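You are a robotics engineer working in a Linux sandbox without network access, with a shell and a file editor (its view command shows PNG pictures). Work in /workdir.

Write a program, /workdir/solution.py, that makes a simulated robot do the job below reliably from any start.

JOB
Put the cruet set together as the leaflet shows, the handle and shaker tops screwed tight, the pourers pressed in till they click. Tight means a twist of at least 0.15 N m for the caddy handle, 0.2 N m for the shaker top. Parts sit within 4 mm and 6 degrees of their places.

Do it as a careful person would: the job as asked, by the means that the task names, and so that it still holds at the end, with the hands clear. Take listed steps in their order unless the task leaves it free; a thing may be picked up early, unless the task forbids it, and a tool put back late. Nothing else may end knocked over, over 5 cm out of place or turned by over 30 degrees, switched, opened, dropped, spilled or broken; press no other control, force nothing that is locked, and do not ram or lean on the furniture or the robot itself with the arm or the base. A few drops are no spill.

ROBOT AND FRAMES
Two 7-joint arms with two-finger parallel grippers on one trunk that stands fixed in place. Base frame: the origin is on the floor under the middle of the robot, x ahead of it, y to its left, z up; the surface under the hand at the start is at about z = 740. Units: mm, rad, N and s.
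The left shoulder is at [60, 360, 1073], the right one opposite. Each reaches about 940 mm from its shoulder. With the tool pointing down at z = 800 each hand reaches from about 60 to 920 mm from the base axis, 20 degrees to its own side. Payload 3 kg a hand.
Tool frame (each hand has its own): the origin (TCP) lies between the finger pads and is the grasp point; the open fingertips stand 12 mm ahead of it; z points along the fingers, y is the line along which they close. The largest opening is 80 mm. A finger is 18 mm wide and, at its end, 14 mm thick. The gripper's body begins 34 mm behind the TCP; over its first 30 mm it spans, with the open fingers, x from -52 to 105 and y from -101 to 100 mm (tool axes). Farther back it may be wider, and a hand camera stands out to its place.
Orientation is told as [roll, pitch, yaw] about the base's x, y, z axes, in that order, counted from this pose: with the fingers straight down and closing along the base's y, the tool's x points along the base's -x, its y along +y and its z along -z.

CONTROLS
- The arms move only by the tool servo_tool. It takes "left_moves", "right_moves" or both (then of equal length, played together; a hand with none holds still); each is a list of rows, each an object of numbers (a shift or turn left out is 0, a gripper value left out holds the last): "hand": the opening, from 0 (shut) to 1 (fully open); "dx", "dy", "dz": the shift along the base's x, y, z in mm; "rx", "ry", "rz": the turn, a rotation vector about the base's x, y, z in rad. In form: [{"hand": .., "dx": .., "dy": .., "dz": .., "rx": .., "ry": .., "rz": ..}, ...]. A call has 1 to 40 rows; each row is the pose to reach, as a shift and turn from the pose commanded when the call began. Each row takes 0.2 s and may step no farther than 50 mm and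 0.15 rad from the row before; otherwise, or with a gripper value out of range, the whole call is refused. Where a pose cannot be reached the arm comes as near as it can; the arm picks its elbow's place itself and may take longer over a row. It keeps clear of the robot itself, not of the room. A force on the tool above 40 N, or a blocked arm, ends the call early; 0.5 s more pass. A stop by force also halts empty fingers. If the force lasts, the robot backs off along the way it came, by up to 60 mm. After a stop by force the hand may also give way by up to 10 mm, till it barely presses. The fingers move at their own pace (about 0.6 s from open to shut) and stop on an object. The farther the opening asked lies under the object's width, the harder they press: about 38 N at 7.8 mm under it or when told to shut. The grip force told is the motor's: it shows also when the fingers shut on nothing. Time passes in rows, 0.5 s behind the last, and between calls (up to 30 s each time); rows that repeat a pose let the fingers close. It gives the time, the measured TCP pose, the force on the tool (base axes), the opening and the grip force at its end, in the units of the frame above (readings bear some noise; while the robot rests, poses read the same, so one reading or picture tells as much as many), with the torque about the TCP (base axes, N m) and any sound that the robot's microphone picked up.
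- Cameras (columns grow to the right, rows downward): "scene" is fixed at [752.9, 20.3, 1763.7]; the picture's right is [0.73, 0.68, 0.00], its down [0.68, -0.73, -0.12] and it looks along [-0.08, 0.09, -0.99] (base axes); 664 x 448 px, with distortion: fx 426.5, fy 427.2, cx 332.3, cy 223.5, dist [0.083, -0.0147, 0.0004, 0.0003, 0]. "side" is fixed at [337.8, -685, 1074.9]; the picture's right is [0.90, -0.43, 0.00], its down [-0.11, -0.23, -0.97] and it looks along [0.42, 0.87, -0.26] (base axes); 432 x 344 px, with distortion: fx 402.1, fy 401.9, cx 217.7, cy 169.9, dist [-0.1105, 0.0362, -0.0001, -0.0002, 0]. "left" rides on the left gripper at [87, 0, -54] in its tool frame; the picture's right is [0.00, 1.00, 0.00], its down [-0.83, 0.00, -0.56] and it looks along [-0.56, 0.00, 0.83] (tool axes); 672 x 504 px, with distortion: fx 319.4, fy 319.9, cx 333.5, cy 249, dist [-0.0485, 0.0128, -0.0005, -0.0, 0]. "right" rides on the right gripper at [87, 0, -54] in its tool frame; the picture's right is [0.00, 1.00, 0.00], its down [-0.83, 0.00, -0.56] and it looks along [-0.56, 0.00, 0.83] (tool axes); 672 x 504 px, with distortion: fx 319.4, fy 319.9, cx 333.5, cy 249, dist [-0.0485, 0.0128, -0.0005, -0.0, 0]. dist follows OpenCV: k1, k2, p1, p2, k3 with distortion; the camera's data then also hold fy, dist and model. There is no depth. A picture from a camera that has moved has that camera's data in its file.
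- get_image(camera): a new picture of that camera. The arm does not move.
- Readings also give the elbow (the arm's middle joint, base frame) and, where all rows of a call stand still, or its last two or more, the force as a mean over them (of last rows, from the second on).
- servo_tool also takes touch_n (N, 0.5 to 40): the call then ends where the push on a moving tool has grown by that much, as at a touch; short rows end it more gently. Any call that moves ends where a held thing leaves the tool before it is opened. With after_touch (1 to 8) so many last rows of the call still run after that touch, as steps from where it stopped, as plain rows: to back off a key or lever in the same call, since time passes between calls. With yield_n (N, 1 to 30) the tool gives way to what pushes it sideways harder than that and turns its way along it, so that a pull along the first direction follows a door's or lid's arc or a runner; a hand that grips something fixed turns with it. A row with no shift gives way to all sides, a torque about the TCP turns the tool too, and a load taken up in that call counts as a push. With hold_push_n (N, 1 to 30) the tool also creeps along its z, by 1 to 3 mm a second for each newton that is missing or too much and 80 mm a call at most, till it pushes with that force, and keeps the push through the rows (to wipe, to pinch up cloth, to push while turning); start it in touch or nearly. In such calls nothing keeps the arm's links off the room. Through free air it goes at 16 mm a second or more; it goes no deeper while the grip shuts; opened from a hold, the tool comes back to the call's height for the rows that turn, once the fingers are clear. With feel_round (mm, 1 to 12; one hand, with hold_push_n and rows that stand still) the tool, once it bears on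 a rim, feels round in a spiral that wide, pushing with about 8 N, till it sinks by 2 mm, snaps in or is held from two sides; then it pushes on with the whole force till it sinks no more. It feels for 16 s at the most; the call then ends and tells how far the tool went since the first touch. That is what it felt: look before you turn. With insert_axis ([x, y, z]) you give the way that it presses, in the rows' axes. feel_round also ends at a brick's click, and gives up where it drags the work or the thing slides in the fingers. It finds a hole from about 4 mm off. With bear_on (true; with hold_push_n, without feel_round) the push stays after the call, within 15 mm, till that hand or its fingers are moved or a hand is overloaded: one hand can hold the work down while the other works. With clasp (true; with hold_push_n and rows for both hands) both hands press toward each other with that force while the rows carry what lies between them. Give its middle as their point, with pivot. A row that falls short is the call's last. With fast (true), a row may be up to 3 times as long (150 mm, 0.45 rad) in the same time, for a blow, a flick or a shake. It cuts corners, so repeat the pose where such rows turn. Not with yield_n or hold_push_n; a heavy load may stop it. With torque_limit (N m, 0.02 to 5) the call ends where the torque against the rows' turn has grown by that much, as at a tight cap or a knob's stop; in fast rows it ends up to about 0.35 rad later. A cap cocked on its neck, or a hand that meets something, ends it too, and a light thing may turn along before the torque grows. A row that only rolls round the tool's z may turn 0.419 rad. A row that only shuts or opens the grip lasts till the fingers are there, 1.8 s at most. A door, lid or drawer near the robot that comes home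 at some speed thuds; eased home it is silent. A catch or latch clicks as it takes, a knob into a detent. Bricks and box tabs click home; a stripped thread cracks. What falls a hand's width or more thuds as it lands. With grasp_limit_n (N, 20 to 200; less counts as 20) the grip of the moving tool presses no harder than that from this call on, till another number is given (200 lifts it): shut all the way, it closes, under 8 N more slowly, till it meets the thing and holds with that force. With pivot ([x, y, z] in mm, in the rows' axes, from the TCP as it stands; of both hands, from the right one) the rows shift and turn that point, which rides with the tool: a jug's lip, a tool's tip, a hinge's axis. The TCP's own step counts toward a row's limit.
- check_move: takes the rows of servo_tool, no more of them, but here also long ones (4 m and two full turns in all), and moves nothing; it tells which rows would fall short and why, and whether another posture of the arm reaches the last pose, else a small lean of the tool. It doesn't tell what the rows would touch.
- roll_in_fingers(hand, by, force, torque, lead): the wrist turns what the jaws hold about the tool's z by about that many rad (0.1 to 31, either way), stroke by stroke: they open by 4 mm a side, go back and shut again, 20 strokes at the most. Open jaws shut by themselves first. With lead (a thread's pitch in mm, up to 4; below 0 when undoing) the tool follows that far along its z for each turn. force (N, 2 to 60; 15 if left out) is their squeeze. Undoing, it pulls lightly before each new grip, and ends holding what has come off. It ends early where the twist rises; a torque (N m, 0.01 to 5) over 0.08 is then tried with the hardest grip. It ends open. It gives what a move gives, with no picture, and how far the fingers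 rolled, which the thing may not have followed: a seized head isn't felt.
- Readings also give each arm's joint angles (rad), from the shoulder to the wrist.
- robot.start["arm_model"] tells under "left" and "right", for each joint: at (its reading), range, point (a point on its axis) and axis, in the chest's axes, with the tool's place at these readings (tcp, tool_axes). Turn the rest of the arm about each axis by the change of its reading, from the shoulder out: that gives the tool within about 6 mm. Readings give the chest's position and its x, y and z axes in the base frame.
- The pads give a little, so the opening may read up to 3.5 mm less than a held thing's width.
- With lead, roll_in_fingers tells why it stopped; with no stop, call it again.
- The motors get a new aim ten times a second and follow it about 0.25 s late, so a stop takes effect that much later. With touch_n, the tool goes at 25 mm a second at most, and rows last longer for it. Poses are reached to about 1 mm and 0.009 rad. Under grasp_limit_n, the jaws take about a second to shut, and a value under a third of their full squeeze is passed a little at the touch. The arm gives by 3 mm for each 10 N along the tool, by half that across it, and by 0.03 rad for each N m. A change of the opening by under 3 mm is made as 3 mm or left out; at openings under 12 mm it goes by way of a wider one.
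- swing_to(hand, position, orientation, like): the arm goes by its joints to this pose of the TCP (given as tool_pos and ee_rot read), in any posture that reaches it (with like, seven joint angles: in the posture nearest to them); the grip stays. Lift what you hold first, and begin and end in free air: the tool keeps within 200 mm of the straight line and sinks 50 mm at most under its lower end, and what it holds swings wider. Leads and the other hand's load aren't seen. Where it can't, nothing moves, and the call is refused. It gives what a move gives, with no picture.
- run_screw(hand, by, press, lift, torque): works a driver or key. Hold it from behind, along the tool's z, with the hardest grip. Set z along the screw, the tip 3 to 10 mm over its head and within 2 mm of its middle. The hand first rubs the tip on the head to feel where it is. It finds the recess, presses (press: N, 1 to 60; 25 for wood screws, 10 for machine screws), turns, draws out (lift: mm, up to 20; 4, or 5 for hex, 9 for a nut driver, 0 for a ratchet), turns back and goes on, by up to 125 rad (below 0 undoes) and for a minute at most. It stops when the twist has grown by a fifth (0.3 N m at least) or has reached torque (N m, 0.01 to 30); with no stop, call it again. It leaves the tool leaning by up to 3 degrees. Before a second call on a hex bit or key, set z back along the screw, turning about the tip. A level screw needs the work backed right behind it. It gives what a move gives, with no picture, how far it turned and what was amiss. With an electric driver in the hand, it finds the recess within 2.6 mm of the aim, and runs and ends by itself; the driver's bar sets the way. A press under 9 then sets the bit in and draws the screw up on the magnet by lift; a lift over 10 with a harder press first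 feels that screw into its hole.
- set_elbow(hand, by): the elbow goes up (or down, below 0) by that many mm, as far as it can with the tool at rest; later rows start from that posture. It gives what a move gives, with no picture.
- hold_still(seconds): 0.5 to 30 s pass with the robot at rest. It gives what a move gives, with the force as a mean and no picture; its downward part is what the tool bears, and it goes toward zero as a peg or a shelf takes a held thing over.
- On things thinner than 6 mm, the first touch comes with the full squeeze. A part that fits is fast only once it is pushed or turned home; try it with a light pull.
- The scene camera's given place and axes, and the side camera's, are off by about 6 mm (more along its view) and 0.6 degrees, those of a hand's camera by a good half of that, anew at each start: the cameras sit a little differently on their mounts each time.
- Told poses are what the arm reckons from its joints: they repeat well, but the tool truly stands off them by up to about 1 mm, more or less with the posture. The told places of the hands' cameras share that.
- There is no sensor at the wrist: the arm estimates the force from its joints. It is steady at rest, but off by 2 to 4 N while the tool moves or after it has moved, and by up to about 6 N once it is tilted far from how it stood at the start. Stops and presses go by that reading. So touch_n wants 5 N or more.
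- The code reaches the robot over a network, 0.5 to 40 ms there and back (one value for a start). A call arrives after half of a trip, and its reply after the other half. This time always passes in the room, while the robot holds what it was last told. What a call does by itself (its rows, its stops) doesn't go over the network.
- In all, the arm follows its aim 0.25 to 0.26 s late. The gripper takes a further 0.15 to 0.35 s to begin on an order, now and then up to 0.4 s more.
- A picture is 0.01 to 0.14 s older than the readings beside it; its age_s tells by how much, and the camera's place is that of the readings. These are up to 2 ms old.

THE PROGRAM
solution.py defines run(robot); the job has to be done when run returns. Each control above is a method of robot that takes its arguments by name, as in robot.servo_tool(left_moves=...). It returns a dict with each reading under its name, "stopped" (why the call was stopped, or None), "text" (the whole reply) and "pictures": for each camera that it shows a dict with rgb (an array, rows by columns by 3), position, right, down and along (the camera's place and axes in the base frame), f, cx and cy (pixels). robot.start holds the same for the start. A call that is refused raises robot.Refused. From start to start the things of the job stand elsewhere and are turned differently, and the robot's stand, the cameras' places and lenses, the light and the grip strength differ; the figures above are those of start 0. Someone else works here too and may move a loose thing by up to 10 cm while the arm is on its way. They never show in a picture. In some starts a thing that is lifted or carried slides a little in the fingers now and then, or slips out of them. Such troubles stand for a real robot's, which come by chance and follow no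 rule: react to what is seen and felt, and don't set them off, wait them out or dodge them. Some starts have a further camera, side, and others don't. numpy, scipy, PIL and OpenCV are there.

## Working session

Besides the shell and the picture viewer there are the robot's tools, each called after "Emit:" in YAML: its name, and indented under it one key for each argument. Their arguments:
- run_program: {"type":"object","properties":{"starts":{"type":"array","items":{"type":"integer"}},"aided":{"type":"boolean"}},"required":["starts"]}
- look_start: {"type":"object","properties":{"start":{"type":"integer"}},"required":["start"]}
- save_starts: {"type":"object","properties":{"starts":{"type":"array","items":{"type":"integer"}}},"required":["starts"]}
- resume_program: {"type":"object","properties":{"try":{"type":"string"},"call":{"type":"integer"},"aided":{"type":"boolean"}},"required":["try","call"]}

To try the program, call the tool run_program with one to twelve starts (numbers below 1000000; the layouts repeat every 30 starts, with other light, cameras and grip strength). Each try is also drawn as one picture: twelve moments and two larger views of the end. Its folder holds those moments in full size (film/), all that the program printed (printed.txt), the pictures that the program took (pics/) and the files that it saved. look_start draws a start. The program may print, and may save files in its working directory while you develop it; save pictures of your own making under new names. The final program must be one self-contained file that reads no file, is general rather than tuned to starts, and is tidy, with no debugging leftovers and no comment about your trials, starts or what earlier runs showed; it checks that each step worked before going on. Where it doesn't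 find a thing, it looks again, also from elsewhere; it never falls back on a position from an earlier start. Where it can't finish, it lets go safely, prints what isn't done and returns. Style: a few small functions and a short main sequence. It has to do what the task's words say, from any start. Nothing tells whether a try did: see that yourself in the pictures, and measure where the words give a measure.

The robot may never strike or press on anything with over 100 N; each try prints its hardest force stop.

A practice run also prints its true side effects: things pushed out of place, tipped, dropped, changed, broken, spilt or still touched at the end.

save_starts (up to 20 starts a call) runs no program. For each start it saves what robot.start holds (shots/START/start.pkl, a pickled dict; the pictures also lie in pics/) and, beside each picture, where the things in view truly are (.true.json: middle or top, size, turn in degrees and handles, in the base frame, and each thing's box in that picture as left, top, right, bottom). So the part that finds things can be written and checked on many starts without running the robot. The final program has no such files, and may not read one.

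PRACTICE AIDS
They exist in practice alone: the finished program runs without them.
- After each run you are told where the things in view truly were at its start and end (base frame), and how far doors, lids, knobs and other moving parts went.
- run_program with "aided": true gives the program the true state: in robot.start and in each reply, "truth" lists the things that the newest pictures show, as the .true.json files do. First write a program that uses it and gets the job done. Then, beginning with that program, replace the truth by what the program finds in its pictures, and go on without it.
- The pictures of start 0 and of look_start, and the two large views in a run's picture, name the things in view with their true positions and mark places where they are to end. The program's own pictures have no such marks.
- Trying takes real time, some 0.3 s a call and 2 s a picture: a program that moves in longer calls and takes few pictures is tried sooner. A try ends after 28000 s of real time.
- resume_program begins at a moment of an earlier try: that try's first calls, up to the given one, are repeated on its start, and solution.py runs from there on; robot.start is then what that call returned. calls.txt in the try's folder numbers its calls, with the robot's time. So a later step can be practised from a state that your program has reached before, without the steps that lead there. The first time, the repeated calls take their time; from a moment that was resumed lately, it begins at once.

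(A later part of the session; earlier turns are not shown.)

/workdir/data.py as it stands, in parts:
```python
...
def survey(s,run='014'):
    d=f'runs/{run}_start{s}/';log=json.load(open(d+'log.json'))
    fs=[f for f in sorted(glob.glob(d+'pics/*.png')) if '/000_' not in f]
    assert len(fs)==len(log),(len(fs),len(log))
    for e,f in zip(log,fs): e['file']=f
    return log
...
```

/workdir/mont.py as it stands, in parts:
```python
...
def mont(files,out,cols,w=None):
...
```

View /workdir/v/a.png

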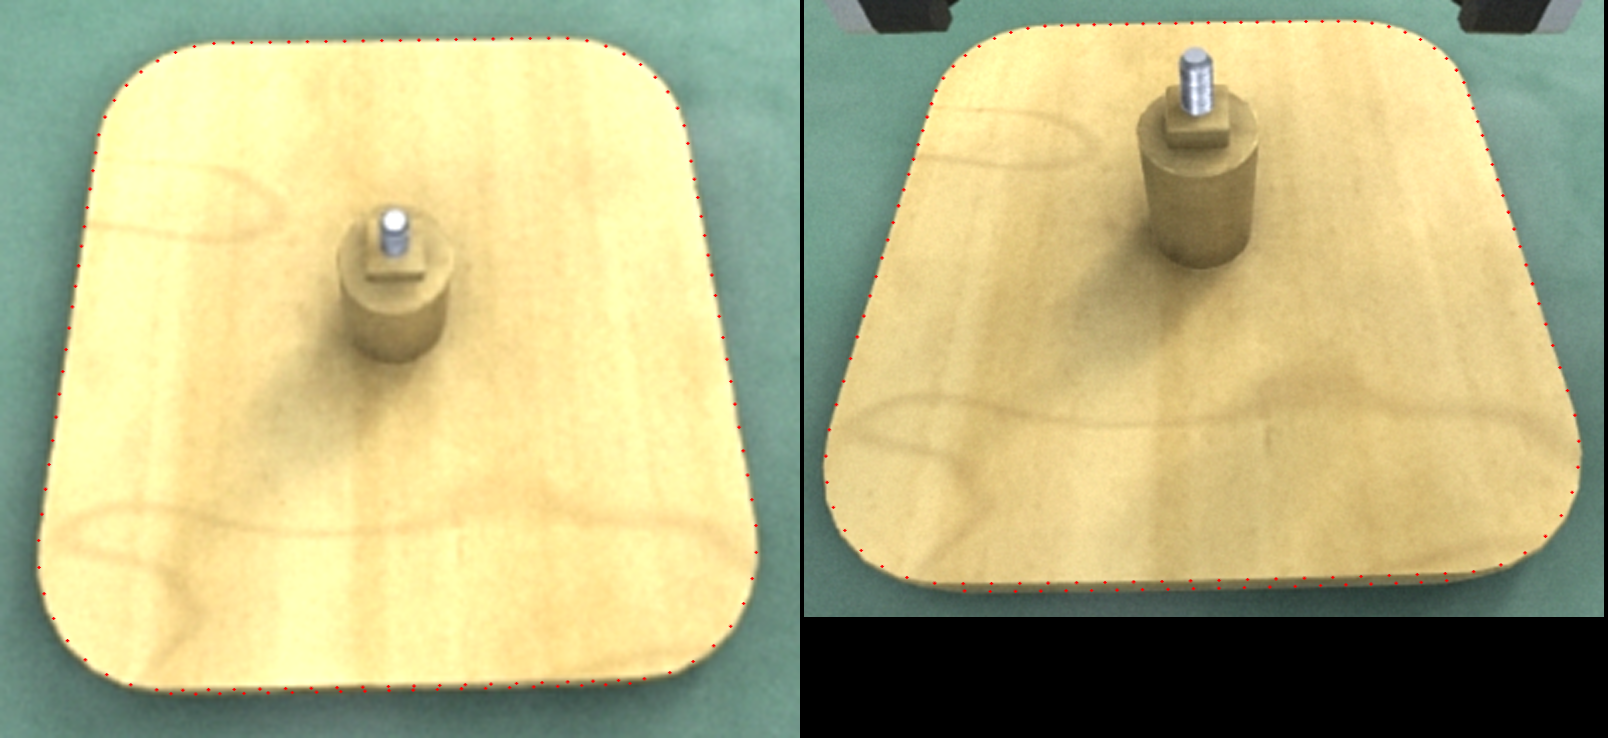

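```bash
cd /workdir && ls && cat p_vision.py
```

```text
data.py
devlib.py
e1.py
e10.py
e2.py
e3.py
e4.py
e5.py
e6.py
e7.py
e8.py
e9.py
mk.sh
mont.py
p_vision.py
pics
runs
shots
solution.py
start0
t1.py
t_list.py
tools.py
v
"""Assembles the cruet set: base, gallery plate, handle, jars, shaker tops, bottles, pourers."""
from dataclasses import dataclass

import cv2
import numpy as np
from scipy.spatial.transform import Rotation as Rot

UP = np.array([0.0, 0.0, 1.0])
TABLE = 740.0


def heading(angle):
    return np.array([np.cos(angle), np.sin(angle), 0.0])


def azimuth(vector):
    return np.arctan2(vector[1], vector[0])


def wrap(angle, period=2 * np.pi):
    return (angle + period / 2) % period - period / 2


def spin(yaw, lean=0.0):
    """A turn about the vertical; a lean tips the top toward the back."""
    return Rot.from_euler("ZY", [yaw, -lean])


# ---------------------------------------------------------------- shapes

def solid(profile, half=0.0, at=(0.0, 0.0), spacing=4.0):
    """Edge points of a (radius, height) profile swept round an axis, or round a square of that half width.

    A row holds the place, the edge's direction, the normals of its two faces, and 1 for a crease.
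    """
    profile = np.array(profile, float)
    steps = np.diff(profile, axis=0)
    faces = steps[:, ::-1] * [1, -1] / np.hypot(*steps.T)[:, None]
    centre, rows = np.array([*at, 0.0]), []

    def normal(face, angle):
        return face[0] * heading(angle) + face[1] * UP

    for (r, z), below, above in zip(profile[1:-1], faces, faces[1:]):
        if below @ above > 0.9:
            continue
        count = max(3, round(r * np.pi / 2 / spacing)) if r else 0
        for side in np.arange(4) * np.pi / 2:
            out, along = heading(side), heading(side + np.pi / 2)
            rim = [(half * out + s * along, side) for s in np.arange(spacing / 2 - half, half, spacing)]
            rim += [(half * (out + along), side + (k + 0.5) / count * np.pi / 2) for k in range(count)]
            rows += [[*(centre + p + r * heading(a) + z * UP), *heading(a + np.pi / 2),
                      *normal(below, a), *normal(above, a), 1] for p, a in rim]
    for start, step, face in zip(profile, steps, faces):
        count = round(abs(step[1]) / spacing) if face[0] > 0 and not half else 0
        for r, z in (start + step * (k + 0.5) / count for k in range(count)):
            rows += [[*(centre + r * heading(a) + z * UP), *normal(step / np.hypot(*step), a),
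                      *normal(face, a - np.pi / 24), *normal(face, a + np.pi / 24), 0]
                     for a in np.arange(24) * np.pi / 12]
    return np.array(rows)


def bore(radius, height, at):
    return solid([(radius + 5, height), (radius, height), (radius, 0), (radius + 5, 0)], at=at)


SHAPES = {
    "base": np.vstack([solid([(0, 0), (30, 0), (30, 16), (0, 16)], half=45, spacing=5)]),
    "plate": np.vstack([solid([(0, 0), (28, 0), (28, 8), (0, 8)], half=44, spacing=6)]
                       + [bore(r, 8, (39 * x, 39 * y)) for r, x, y in ((24, -1, 1), (24, 1, -1), (20, 1, 1), (20, -1, -1))]),
    "handle": solid([(0, 0), (10.5, 0), (10.5, 10), (6, 17), (6, 93), (14.5, 99), (14.5, 113), (9.5, 118), (0, 118)]),
    "jar": solid([(0, 0), (19, 0), (19, 77), (15.3, 80), (15.3, 90), (12.5, 90), (12.5, 80)]),
    "top": solid([(0, 0), (19, 0), (19, 15), (15.5, 18), (0, 18)], spacing=3),
    "bottle": solid([(0, 0), (23, 0), (23, 85), (20.5, 93), (11.5, 106), (11.5, 122), (8, 122), (8, 110)]),
    "pourer": solid([(0, 0), (7, 0), (8, 14), (11.5, 14), (11.5, 22), (8, 26), (4.5, 26), (2.4, 56), (0, 56)], spacing=2.5),
}


# ---------------------------------------------------------------- seeing

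class View:
    """One picture, with the camera's place corrected by the mount's measured shift and turn."""

    def __init__(self, data, mount=np.zeros(6)):
        self.data, self.mount = data, np.array(mount, float)
        self.axes = np.array([data["right"], data["down"], data["along"]], float)
        self.eye = data["position"] + self.mount[:3] @ self.axes
        self.rgb = cv2.GaussianBlur(data["rgb"].astype(np.float32), (0, 0), 0.7)
        self.rgb *= 100 / np.median(self.rgb.max(axis=2))
        gx, gy = (cv2.Sobel(self.rgb, cv2.CV_32F, *d, scale=1 / 8) for d in ((1, 0), (0, 1)))
        xx, yy, xy = (gx * gx).sum(2), (gy * gy).sum(2), (gx * gy).sum(2)
        strength = xx + yy + 12 * np.median(xx + yy) + 6
        self.grain = np.dstack([xx - yy, 2 * xy]) / strength[..., None]

    def project(self, points, mount=None):
        mount = self.mount if mount is None else mount
        axes = Rot.from_rotvec(mount[3:]).as_matrix() @ self.axes
        q = (points - (self.data["position"] + mount[:3] @ self.axes)) @ axes.T
        depth = np.maximum(q[..., 2], 1.0)
        x, y = np.clip(q[..., 0] / depth, -2, 2), np.clip(q[..., 1] / depth, -2, 2)
        k1, k2, p1, p2, k3 = self.data.get("dist", np.zeros(5))
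        r = x * x + y * y
        scale = 1 + r * (k1 + r * (k2 + r * k3))
        u = x * scale + 2 * p1 * x * y + p2 * (r + 2 * x * x)
        v = y * scale + 2 * p2 * x * y + p1 * (r + 2 * y * y)
        return np.stack([self.data["f"] * u + self.data["cx"],
                         self.data.get("fy", self.data["f"]) * v + self.data["cy"]], -1)

    def outline(self, shape, place, turn):
        """The shape's edge points that face the camera, with their unit normals in the picture."""
        sight = turn.inv().apply(self.eye - place) - shape[:, :3]
        first, second = ((sight * shape[:, k:k + 3]).sum(1) > 0 for k in (6, 9))
        seen = shape[(first != second) | (first & (shape[:, 12] > 0))]
        points = place + turn.apply(seen[:, :3])
        along = self.project(points + 0.1 * turn.apply(seen[:, 3:6])) - self.project(points)
        normals = along[:, ::-1] * [1, -1] / (np.hypot(*along.T)[:, None] + 1e-12)
        return seen[:, :3], normals


def sample(image, pixels):
    pixels = pixels.astype(np.float32)
    return cv2.remap(image, pixels, None, cv2.INTER_LINEAR, borderMode=cv2.BORDER_CONSTANT)


def agreement(view, shape, places, turn, grain=None):
    """How well the picture's edges run along the shape's outline, at each of some neighbouring places."""
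    points, normals = view.outline(shape, places.mean(0), turn)
    found = sample(view.grain if grain is None else grain, view.project(places[:, None] + turn.apply(points)))
    nx, ny = normals.T
    return (found[..., 0] * (nx * nx - ny * ny) + found[..., 1] * 2 * nx * ny).mean(1)


def nearest_edges(view, pixels, normals, reach):
    """For each point the distance along its normal to the best edge within reach, and that edge's weight."""
    steps = np.arange(-reach - 1, reach + 1.01, 0.5)
    colours = sample(view.rgb, pixels[:, None] + steps[None, :, None] * normals[:, None])
    slope = np.linalg.norm(colours[:, 2:] - colours[:, :-2], axis=2)
    peak = (slope[:, 1:-1] >= slope[:, :-2]) & (slope[:, 1:-1] > slope[:, 2:])
    merit = peak * slope[:, 1:-1] * np.exp(-(steps[2:-2] / reach) ** 2)
    rows, best = np.arange(len(pixels)), merit.argmax(1)
    left, mid, right = (slope[rows, best + k] for k in range(3))
    offset = steps[best + 2] + 0.25 * (right - left) / np.maximum(2 * mid - left - right, 1e-6)
    inside = (colours.sum(2) > 0).all(1) & (merit.max(1) > 0)
    return np.where(inside, offset, 0), inside * mid ** 2 / (mid ** 2 + 30)


def refine(views, shape, place, turn, freedom, reaches=(4, 2, 2), mount_freedom=(0,) * 6):
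    """Fits the shape's outline to the pictures' edges; a freedom is how far each shift or turn may well be off.

    Returns the place, the turn and the change of the camera's mount.
    """
    scale = np.array([*freedom, *mount_freedom], float)
    free = np.eye(12)[scale > 0] * scale
    x = np.zeros(len(free))

    def state(x):
        change = x @ free
        return place + change[:3], Rot.from_rotvec(change[3:6]) * turn, change[6:]

    def pixels(view, points, x):
        p, r, mount = state(x)
        return view.project(p + r.apply(points), view.mount + mount)

    for reach in reaches:
        slopes, gaps, weights = [], [], []
        for view in views:
            points, normals = view.outline(shape, *state(x)[:2])
            now = pixels(view, points, x)
            gap, weight = nearest_edges(view, now, normals, reach)
            slopes.append(np.array([((pixels(view, points, x + d) - now) * normals).sum(1) / 1e-3
                                    for d in 1e-3 * np.eye(len(x))]).T)
            gaps.append(gap)
            weights.append(weight)
        slopes, gaps, weights = np.vstack(slopes), np.hstack(gaps), np.hstack(weights)
        step = np.zeros(len(x))
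        for spread in np.geomspace(reach, max(0.4, reach / 5), 8):
            w = weights / (1 + ((gaps - slopes @ step) / spread) ** 2) ** 2
            step = np.linalg.solve(slopes.T @ (w[:, None] * slopes) + np.eye(len(x)), slopes.T @ (w * gaps) - x)
        x = x + step
    return state(x)
```

```bash
cd /workdir && cat devlib.py tools.py data.py t1.py mk.sh e10.py; nproc; free -g
```

```text
import numpy as np
from scipy.spatial.transform import Rotation as Rot
FLIP=np.diag([-1.,1,-1])
class Arm:
    def __init__(s,robot,name):
        s.robot=robot;s.name=name;s.r=robot.start if 'left_tool_pos' in robot.start else robot.hold_still(seconds=.5)
    @property
    def p(s): return np.array(s.r[s.name+'_tool_pos'])
    @property
    def R(s): return Rot.from_euler('xyz',s.r[s.name+'_ee_rot'])
    def show(s,tag=''):
        r=s.r;n=s.name
        print(tag,n,'t',r['time'],r[n+'_tool_pos'],r[n+'_ee_rot'],'F',r[n+'_ft_force'],'M',r[n+'_moment'],'w',r[n+'_gripper_width'],r[n+'_finger_force'],[l[:200] for l in r['text'].split('\n') if not l.startswith(('left_','right_','time','chest','left joints','right joints'))])
    def rel(s,d=(0,0,0),rv=(0,0,0),hand=None,step=40,astep=.13,hold=1,**kw):
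        d=np.array(d,float);rv=np.array(rv,float)
        n=int(max(1,np.ceil(np.linalg.norm(d)/step),np.ceil(np.linalg.norm(rv)/astep)))
        rows=[]
        for k in list(range(1,n+1))+[n]*hold:
            row=dict(zip(('dx','dy','dz','rx','ry','rz'),map(float,np.r_[d,rv]*k/n)))
            if hand is not None: row['hand']=hand
            rows.append(row)
        s.r=s.robot.servo_tool(**{s.name+'_moves':rows},**kw)
        s.show()
        return s.r
    def go(s,p,rpy=(0,0,0),**kw):
        R=rpy if isinstance(rpy,Rot) else Rot.from_euler('xyz',rpy)
        return s.rel(np.array(p,float)-s.p,(R*s.R.inv()).as_rotvec(),**kw)
    def pic(s): return s.robot.get_image(camera=s.name)
def truth(robot,cam='scene',pr=()):
    T={}
    for t in robot.get_image(camera=cam)['truth']:
        T.setdefault(t['name'],[]).append(t)
        if any(k in t['name'] for k in pr): print('   TRUE',t['name'],t['centre'],'yaw',t.get('yaw'),'tilt',t.get('tilt'),t.get('foot_top_z'),{k:v for k,v in t.items() if k not in('box','size','name','centre','yaw','tilt','foot_top_z')} or '')
    return T
def wrap(a,m): return (a+m/2)%m-m/2
import cv2,json,numpy as np
from mont import mont
def load(f):
    c=json.load(open(f.replace('.png','.json')))
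    for k in('position','right','down','along','dist'): c[k]=np.array(c[k],float)
    c['rgb']=cv2.imread(f)[...,::-1].copy(); return c
def proj(c,P):
    q=(np.asarray(P,float)-c['position'])@np.array([c['right'],c['down'],c['along']]).T
    x=q[...,0]/q[...,2];y=q[...,1]/q[...,2];r=x*x+y*y;k1,k2,p1,p2,k3=c['dist']
    s=1+k1*r+k2*r*r+k3*r**3
    return np.stack([c['f']*(x*s+2*p1*x*y+p2*(r+2*x*x))+c['cx'],c['fy']*(y*s+p1*(r+2*y*y)+2*p2*x*y)+c['cy']],-1)
def rect(c,o,u,v,ur,vr,sc=4,grid=10,gain=1.3):
    a=np.arange(ur[0],ur[1],1/sc);b=np.arange(vr[1],vr[0],-1/sc)
    A,B=np.meshgrid(a,b)
    uv=proj(c,np.array(o,float)+A[...,None]*np.array(u,float)+B[...,None]*np.array(v,float)).astype(np.float32)
    im=cv2.remap(c['rgb'],uv[...,0],uv[...,1],cv2.INTER_CUBIC)[...,::-1]
    im=np.clip(im*gain,0,255).astype(np.uint8).copy()
    if grid:
        ov=im.copy()
        for x in range(int(np.ceil(ur[0]/grid))*grid,int(ur[1]),grid):
            X=int(round((x-ur[0])*sc));cv2.line(ov,(X,0),(X,len(b)),(255,255,0),1);cv2.putText(im,str(x),(X+1,10),0,.35,(0,255,255),1);cv2.putText(ov,str(x),(X+1,10),0,.35,(0,255,255),1)
        for y in range(int(np.ceil(vr[0]/grid))*grid,int(vr[1]),grid):
            Y=int(round((vr[1]-y)*sc));cv2.line(ov,(0,Y),(len(a),Y),(255,255,0),1);cv2.putText(im,str(y),(0,Y-1),0,.35,(0,255,255),1);cv2.putText(ov,str(y),(0,Y-1),0,.35,(0,255,255),1)
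        im=cv2.addWeighted(im,.7,ov,.3,0)
    return im
def side(c,xy,ur,zr,**k):
    d=np.r_[np.array(xy)-c['position'][:2],0];d/=np.linalg.norm(d)
    return rect(c,[*xy,0],[d[1],-d[0],0],[0,0,1],ur,zr,**k)
def hcat(ims,out=None):
    H=max(i.shape[0] for i in ims)
    M=np.hstack([np.pad(i,((0,H-i.shape[0]),(0,4),(0,0))) for i in ims])
    if out: cv2.imwrite(out,M)
    return M
def vcat(ims,out=None):
    W=max(i.shape[1] for i in ims)
    M=np.vstack([np.pad(i,((0,4),(0,W-i.shape[1]),(0,0))) for i in ims])
    if out: cv2.imwrite(out,M)
    return M
import json,glob,numpy as np,cv2
from tools import load,hcat,vcat
from p_vision import *
NAMES={'caddy base':'base','gallery plate':'plate','caddy handle':'handle','shaker jar':'jar','shaker top':'top','oil bottle':'bottle','vinegar bottle':'bottle','pourer':'pourer'}
HEIGHT=dict(base=68,plate=8,handle=118,jar=90,top=18,bottle=122,pourer=56)
def survey(s,run='014'):
    d=f'runs/{run}_start{s}/';log=json.load(open(d+'log.json'))
    fs=[f for f in sorted(glob.glob(d+'pics/*.png')) if '/000_' not in f]
    assert len(fs)==len(log),(len(fs),len(log))
    for e,f in zip(log,fs): e['file']=f
    return log
def things(truth,kind):
    return [(np.array(t['centre'])-[0,0,HEIGHT[kind]/2],spin(np.radians(t['yaw'])),t) for t in truth if NAMES.get(t['name'])==kind]
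def draw(v,shape,p,r,size=None,sc=4,out=None,gain=1.4):
    pts,n=v.outline(shape,p,r);uv=v.project(p+r.apply(pts))
    lo=np.maximum(uv.min(0)-12,0).astype(int);hi=np.minimum(uv.max(0)+12,v.rgb.shape[1::-1]).astype(int)
    if size: sc=size/max(hi-lo)
    im=np.clip(v.data['rgb'][lo[1]:hi[1],lo[0]:hi[0],::-1]*gain,0,255).astype(np.uint8)
    im=cv2.resize(im,None,fx=sc,fy=sc,interpolation=cv2.INTER_CUBIC)
    for q in (uv-lo+.5)*sc-.5: cv2.circle(im,tuple(int(c) for c in np.round(q*16)),16,(0,0,255),-1,cv2.LINE_AA,4)
    return cv2.rotate(im,cv2.ROTATE_180)
def calib(log,arm,shape=None):
    es=[e for e in log if e['tag']=='calib' and e['arm']==arm]
    vs=[View(load(e['file'])) for e in es]
    p,r,t=things(es[0]['truth'],'base')[0]
    q,rr,m=refine(vs,SHAPES['base'] if shape is None else shape,p,r,(10,10,0,0,0,.1),(16,12,8,4,2,2,2),(5,5,5,.01,.01,.01))
    return q,rr,m,p,r,[View(v.data,m) for v in vs]
from data import *
np.set_printoptions(precision=2,suppress=True,linewidth=200)
ims=[]
for s in (1,3,11,14):
    log=survey(s)
    for arm in('left','right'):
        q,rr,m,p,r,vs=calib(log,arm)
        o=[]
        for v in vs:
            a,b,_=refine([v],SHAPES['base'],q,rr,(5,5,5,0,0,.1));o.append(a-q)
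        print(s,arm,q-p,np.degrees((rr*r.inv()).as_rotvec()[2]).round(2),m[:3],np.degrees(m[3:]),[round(float(agreement(v,SHAPES['base'],q[None],rr)[0]),2) for v in vs],*o)
        if s==1 and arm=='left': ims=[draw(v,SHAPES['base'],q,rr,size=800) for v in vs[1:3]]
hcat(ims,'v/a.png')
#!/bin/bash
# builds solution.py from the given parts
cat "$@" > /workdir/solution.py
import json
def run(robot):
    L=Arm(robot,'left');R=Arm(robot,'right')
    Arm.show=lambda s,tag='':None
    log=[]
    def snap(A,tag):
        r=robot.get_image(camera=A.name);T={}
        for t in r['truth']: T.setdefault(t['name'],[]).append(t)
        c=r['pictures'][A.name]
        log.append(dict(tag=tag,arm=A.name,p=A.p.tolist(),rot=A.r[A.name+'_ee_rot'],cam=c['position'].tolist(),truth=r['truth'],w=A.r[A.name+'_gripper_width']))
        json.dump(log,open('log.json','w'))
        return T
    def near(T,n,p):
        c=[t for t in T.get(n,[])]
        return min(c,key=lambda t:np.linalg.norm(np.array(t['centre'][:2])-p[:2])) if c else None
    def rot(yaw,lean): return Rot.from_euler('z',yaw)*Rot.from_euler('y',-lean)
    def carry(A,n,p,gz,top,up,yaw=0,to=None,dyaw=0):
        sh=np.array([60,360 if A is L else -360]);lean=max(0,(np.linalg.norm(p[:2]-sh)-770)/200)
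        A.go([*p[:2],max(top+50,920)],rot(yaw,lean),hand=1.);t=near(snap(A,'hover '+n),n,p);q=np.array(t['centre'])
        if np.linalg.norm(q-p)>3: print('MOVED',n,p,q);A.go([*q[:2],920],rot(yaw,lean));t=near(snap(A,'hover '+n),n,q);q=np.array(t['centre'])
        if n=='caddy base': dyaw=-wrap(np.radians(t['yaw']-45),np.pi/2)
        A.rel(hand=1. if 'plate' in n else .7,hold=0);A.go([*q[:2],gz+8],rot(yaw,lean));A.go([*q[:2],gz],rot(yaw,lean),touch_n=8);A.rel(hand=0,hold=0);out=[]
        def st(tag):
            t=near(snap(A,tag+' '+n),n,A.p)
            out.append((tag,A.r[A.name+'_gripper_width'],None if t is None else (np.round(A.R.inv().apply(np.array(t['centre'])-A.p),0).tolist(),t['tilt'])))
        st('grip');A.rel([0,0,up]);st('lift')
        if to is None:
            A.go([*W,gz+up],rot(yaw,lean));st('carry');A.go([*q[:2],gz+up],rot(yaw,lean));st('back');A.go([*q[:2],gz+8],rot(yaw,lean),touch_n=10)
        else:
            A.go([*to,gz+up],rot(yaw,lean));A.go([*to,gz+up],rot(yaw+dyaw,lean));st('carry');A.go([*to,gz+8],rot(yaw+dyaw,lean))
        A.rel([0,0,-14],touch_n=6,step=3);A.rel(hand=1. if 'plate' in n else .7,hold=0);A.rel([0,0,150])
        print(n,A.r[A.name+'_finger_force'],out)
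    L.go([480,220,1080]);R.go([480,-220,1080])
    T=snap(L,'over');T2=snap(R,'over')
    for k,v in T2.items():
        if len(v)>=len(T.get(k,[])): T[k]=v
    P=lambda n,i=0: np.array(sorted(T[n],key=lambda t:-t['centre'][1])[i]['centre'])
    W=np.array([P('shaker top')[0]-185,(P('shaker top')[1]+P('gallery plate')[1]-25)/2])
    R.go([400,-420,1050]);L.go([400,420,1050])
    b=P('caddy base');A=L if b[1]>0 else R
    carry(A,'caddy base',b,786,808,30,to=W);A.go([400,420 if A is L else -420,1050])
    for A,s in((L,-1),(R,1)):
        for yaw,z in((-.7,860),(.8,950),(.8,830),(2.3,860)):
            A.go([*W,z],rot(s*yaw,0),hand=1.);snap(A,'calib')
        A.go([*W,1000],rot(s*.8,0));A.go([400,-420*s,1050])
    carry(L,'gallery plate',P('gallery plate'),760,763,130,yaw=np.radians(T['gallery plate'][0]['yaw']+45))
    carry(L,'caddy handle',P('caddy handle'),851.5,863,100)
    carry(L,'pourer',P('pourer'),775,803,140);L.go([400,420,1050])
    carry(R,'shaker jar',P('shaker jar'),820,835,130)
    carry(R,'shaker top',P('shaker top'),760,763,130)
    carry(R,'oil bottle',P('oil bottle'),863,867,130)
2
               total        used        free      shared  buff/cache   available
Mem:               3           0           3           0           0           3
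Swap:              0           0           0
```

View /workdir/start0/pics/000_scene.png

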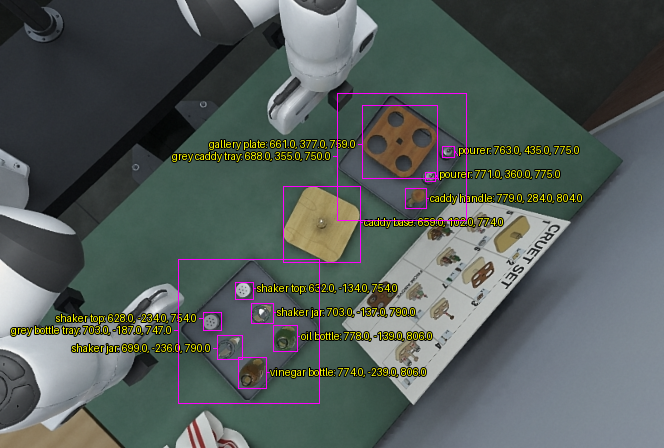

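```bash
cd /workdir && cat mont.py && ls runs runs/014_start1 runs/014_start1/pics && python3 -c "
from data import *
log=survey(1)
for e in log: print(e['tag'],e['arm'],e['p'],e['file'].split('/')[-1])
print(log[0]['truth'])
"
```

```text
import sys,cv2,numpy as np
def mont(files,out,cols,w=None):
    ims=[cv2.imread(f) if isinstance(f,str) else f for f in files]
    W=w or max(i.shape[1] for i in ims)
    ims=[cv2.resize(i,(W,int(i.shape[0]*W/i.shape[1])),interpolation=cv2.INTER_AREA if W<i.shape[1] else cv2.INTER_CUBIC) for i in ims]
    H=max(i.shape[0] for i in ims)
    rows=(len(ims)+cols-1)//cols
    M=np.zeros((rows*H,cols*W,3),np.uint8)
    for k,i in enumerate(ims):
        M[k//cols*H:k//cols*H+i.shape[0],k%cols*W:k%cols*W+W]=i
    cv2.imwrite(out,M)
if __name__=='__main__':
    mont(sys.argv[4:],sys.argv[1],int(sys.argv[2]),int(sys.argv[3]))
runs:
003_start3
004_start0
005_start0
006_start0
007_start0
008_start0
009_start0
010_start0
011_start0
012_start0
013_start0
014_start1
014_start11
014_start14
014_start2
014_start3
014_start4

runs/014_start1:
calls.txt
film
film.png
log.json
pics
printed.txt
solution.py

runs/014_start1/pics:
000_left.json
000_left.png
000_right.json
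000_right.png
000_scene.json
000_scene.png
000_side.json
000_side.png
004_left.json
004_left.png
005_right.json
005_right.png
010_left.json
010_left.png
016_left.json
016_left.png
018_left.json
018_left.png
022_left.json
022_left.png
031_left.json
031_left.png
033_left.json
033_left.png
035_left.json
035_left.png
038_left.json
038_left.png
043_right.json
043_right.png
046_right.json
046_right.png
048_right.json
048_right.png
050_right.json
050_right.png
056_left.json
056_left.png
062_left.json
062_left.png
064_left.json
064_left.png
066_left.json
066_left.png
069_left.json
069_left.png
077_left.json
077_left.png
082_left.json
082_left.png
085_left.json
085_left.png
087_left.json
087_left.png
089_left.json
089_left.png
097_left.json
097_left.png
102_left.json
102_left.png
105_left.json
105_left.png
107_left.json
107_left.png
109_left.json
109_left.png
118_right.json
118_right.png
124_right.json
124_right.png
126_right.json
126_right.png
128_right.json
128_right.png
130_right.json
130_right.png
137_right.json
137_right.png
143_right.json
143_right.png
145_right.json
145_right.png
147_right.json
147_right.png
149_right.json
149_right.png
156_right.json
156_right.png
162_right.json
162_right.png
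164_right.json
164_right.png
166_right.json
166_right.png
168_right.json
168_right.png
over left [480.5, 219.7, 1079.7] 004_left.png
over right [479.5, -220.1, 1080.0] 005_right.png
hover caddy base left [791.3, 90.8, 920.1] 010_left.png
grip caddy base left [790.9, 91.5, 786.2] 016_left.png
lift caddy base left [791.4, 91.1, 815.8] 018_left.png
carry caddy base left [471.5, 92.4, 815.7] 022_left.png
calib left [471.6, 93.2, 859.6] 031_left.png
calib left [473.0, 94.6, 949.8] 033_left.png
calib left [471.6, 92.8, 829.6] 035_left.png
calib left [471.7, 93.7, 860.2] 038_left.png
calib right [472.1, 94.2, 859.7] 043_right.png
calib right [472.7, 93.2, 949.7] 046_right.png
calib right [471.0, 93.5, 830.3] 048_right.png
calib right [472.3, 93.2, 860.0] 050_right.png
hover gallery plate left [708.6, 362.8, 919.9] 056_left.png
grip gallery plate left [708.7, 363.9, 760.8] 062_left.png
lift gallery plate left [707.8, 363.7, 890.3] 064_left.png
carry gallery plate left [472.8, 92.4, 890.3] 066_left.png
back gallery plate left [708.0, 364.3, 889.7] 069_left.png
hover caddy handle left [788.0, 235.4, 919.2] 077_left.png
grip caddy handle left [788.0, 235.2, 852.5] 082_left.png
lift caddy handle left [787.7, 235.5, 952.2] 085_left.png
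carry caddy handle left [472.4, 93.1, 951.3] 087_left.png
back caddy handle left [788.1, 235.8, 950.6] 089_left.png
hover pourer left [823.5, 383.0, 920.2] 097_left.png
grip pourer left [824.2, 382.8, 775.2] 102_left.png
lift pourer left [824.1, 383.1, 915.5] 105_left.png
carry pourer left [472.1, 93.3, 914.9] 107_left.png
back pourer left [824.1, 383.7, 914.8] 109_left.png
hover shaker jar right [728.2, -139.6, 920.5] 118_right.png
grip shaker jar right [728.2, -140.0, 820.4] 124_right.png
lift shaker jar right [727.5, -140.0, 950.2] 126_right.png
carry shaker jar right [472.3, 93.9, 950.4] 128_right.png
back shaker jar right [728.2, -140.7, 949.6] 130_right.png
hover shaker top right [657.4, -150.7, 920.3] 137_right.png
grip shaker top right [656.8, -150.7, 760.3] 143_right.png
lift shaker top right [656.6, -151.2, 890.8] 145_right.png
carry shaker top right [472.8, 94.1, 889.9] 147_right.png
back shaker top right [656.8, -151.8, 889.6] 149_right.png
hover oil bottle right [802.1, -130.0, 920.0] 156_right.png
grip oil bottle right [802.2, -130.2, 863.2] 162_right.png
lift oil bottle right [802.1, -129.8, 993.4] 164_right.png
carry oil bottle right [472.2, 93.1, 992.6] 166_right.png
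back oil bottle right [802.0, -130.2, 992.7] 168_right.png
[{'name': 'caddy base', 'centre': [791.0, 91.0, 774.0], 'size': [150.0, 150.0, 68.0], 'yaw': -84.0, 'tilt': 0, 'foot_top_z': [740.0, 808.0]}, {'name': 'gallery plate', 'centre': [708.0, 363.0, 759.0], 'size': [144.0, 144.0, 8.0], 'yaw': -103.0, 'tilt': 0, 'foot_top_z': [755.0, 763.0]}, {'name': 'oil bottle', 'centre': [802.0, -130.0, 806.0], 'size': [46.0, 46.0, 122.0], 'yaw': 98.0, 'tilt': 0, 'foot_top_z': [745.0, 867.0]}, {'name': 'vinegar bottle', 'centre': [816.0, -229.0, 806.0], 'size': [46.0, 46.0, 122.0], 'yaw': 98.0, 'tilt': 0, 'foot_top_z': [745.0, 867.0]}, {'name': 'shaker jar', 'centre': [728.0, -140.0, 790.0], 'size': [38.0, 38.0, 90.0], 'yaw': 98.0, 'tilt': 0, 'foot_top_z': [745.0, 835.0]}, {'name': 'shaker jar', 'centre': [742.0, -239.0, 790.0], 'size': [38.0, 38.0, 90.0], 'yaw': 98.0, 'tilt': 0, 'foot_top_z': [745.0, 835.0]}, {'name': 'caddy handle', 'centre': [788.0, 235.0, 804.0], 'size': [29.0, 29.0, 118.0], 'yaw': 77.0, 'tilt': 0, 'foot_top_z': [745.0, 863.0]}, {'name': 'pourer', 'centre': [824.0, 383.0, 775.0], 'size': [23.0, 23.0, 56.0], 'yaw': 77.0, 'tilt': 0, 'foot_top_z': [747.0, 803.0]}, {'name': 'pourer', 'centre': [807.0, 310.0, 775.0], 'size': [23.0, 23.0, 56.0], 'yaw': 77.0, 'tilt': 0, 'foot_top_z': [747.0, 803.0]}, {'name': 'shaker top', 'centre': [657.0, -151.0, 754.0], 'size': [38.0, 38.0, 18.0], 'yaw': 98.0, 'tilt': 0, 'foot_top_z': [745.0, 763.0]}, {'name': 'shaker top', 'centre': [671.0, -250.0, 754.0], 'size': [38.0, 38.0, 18.0], 'yaw': 98.0, 'tilt': 0, 'foot_top_z': [745.0, 763.0]}, {'name': 'grey bottle tray', 'centre': [737.0, -190.0, 747.0], 'size': [230.0, 230.0, 14.0], 'yaw': -82.0, 'tilt': 0, 'foot_top_z': [740.0, 754.0]}, {'name': 'grey caddy tray', 'centre': [727.0, 333.0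, 750.0], 'size': [230.0, 230.0, 21.0], 'yaw': -103.0, 'tilt': 0, 'foot_top_z': [740.0, 761.0]}]
```

```bash
cd /workdir && python3 -c "
from data import *
ims=[]
for s in (1,2,3,4,11,14):
    log=survey(s)
    for e in log[:2]:
        ims.append(cv2.rotate(cv2.imread(e['file']),cv2.ROTATE_180))
from mont import mont
mont(ims,'v/a.png',4,500)
"
```

```text
(no output)
```

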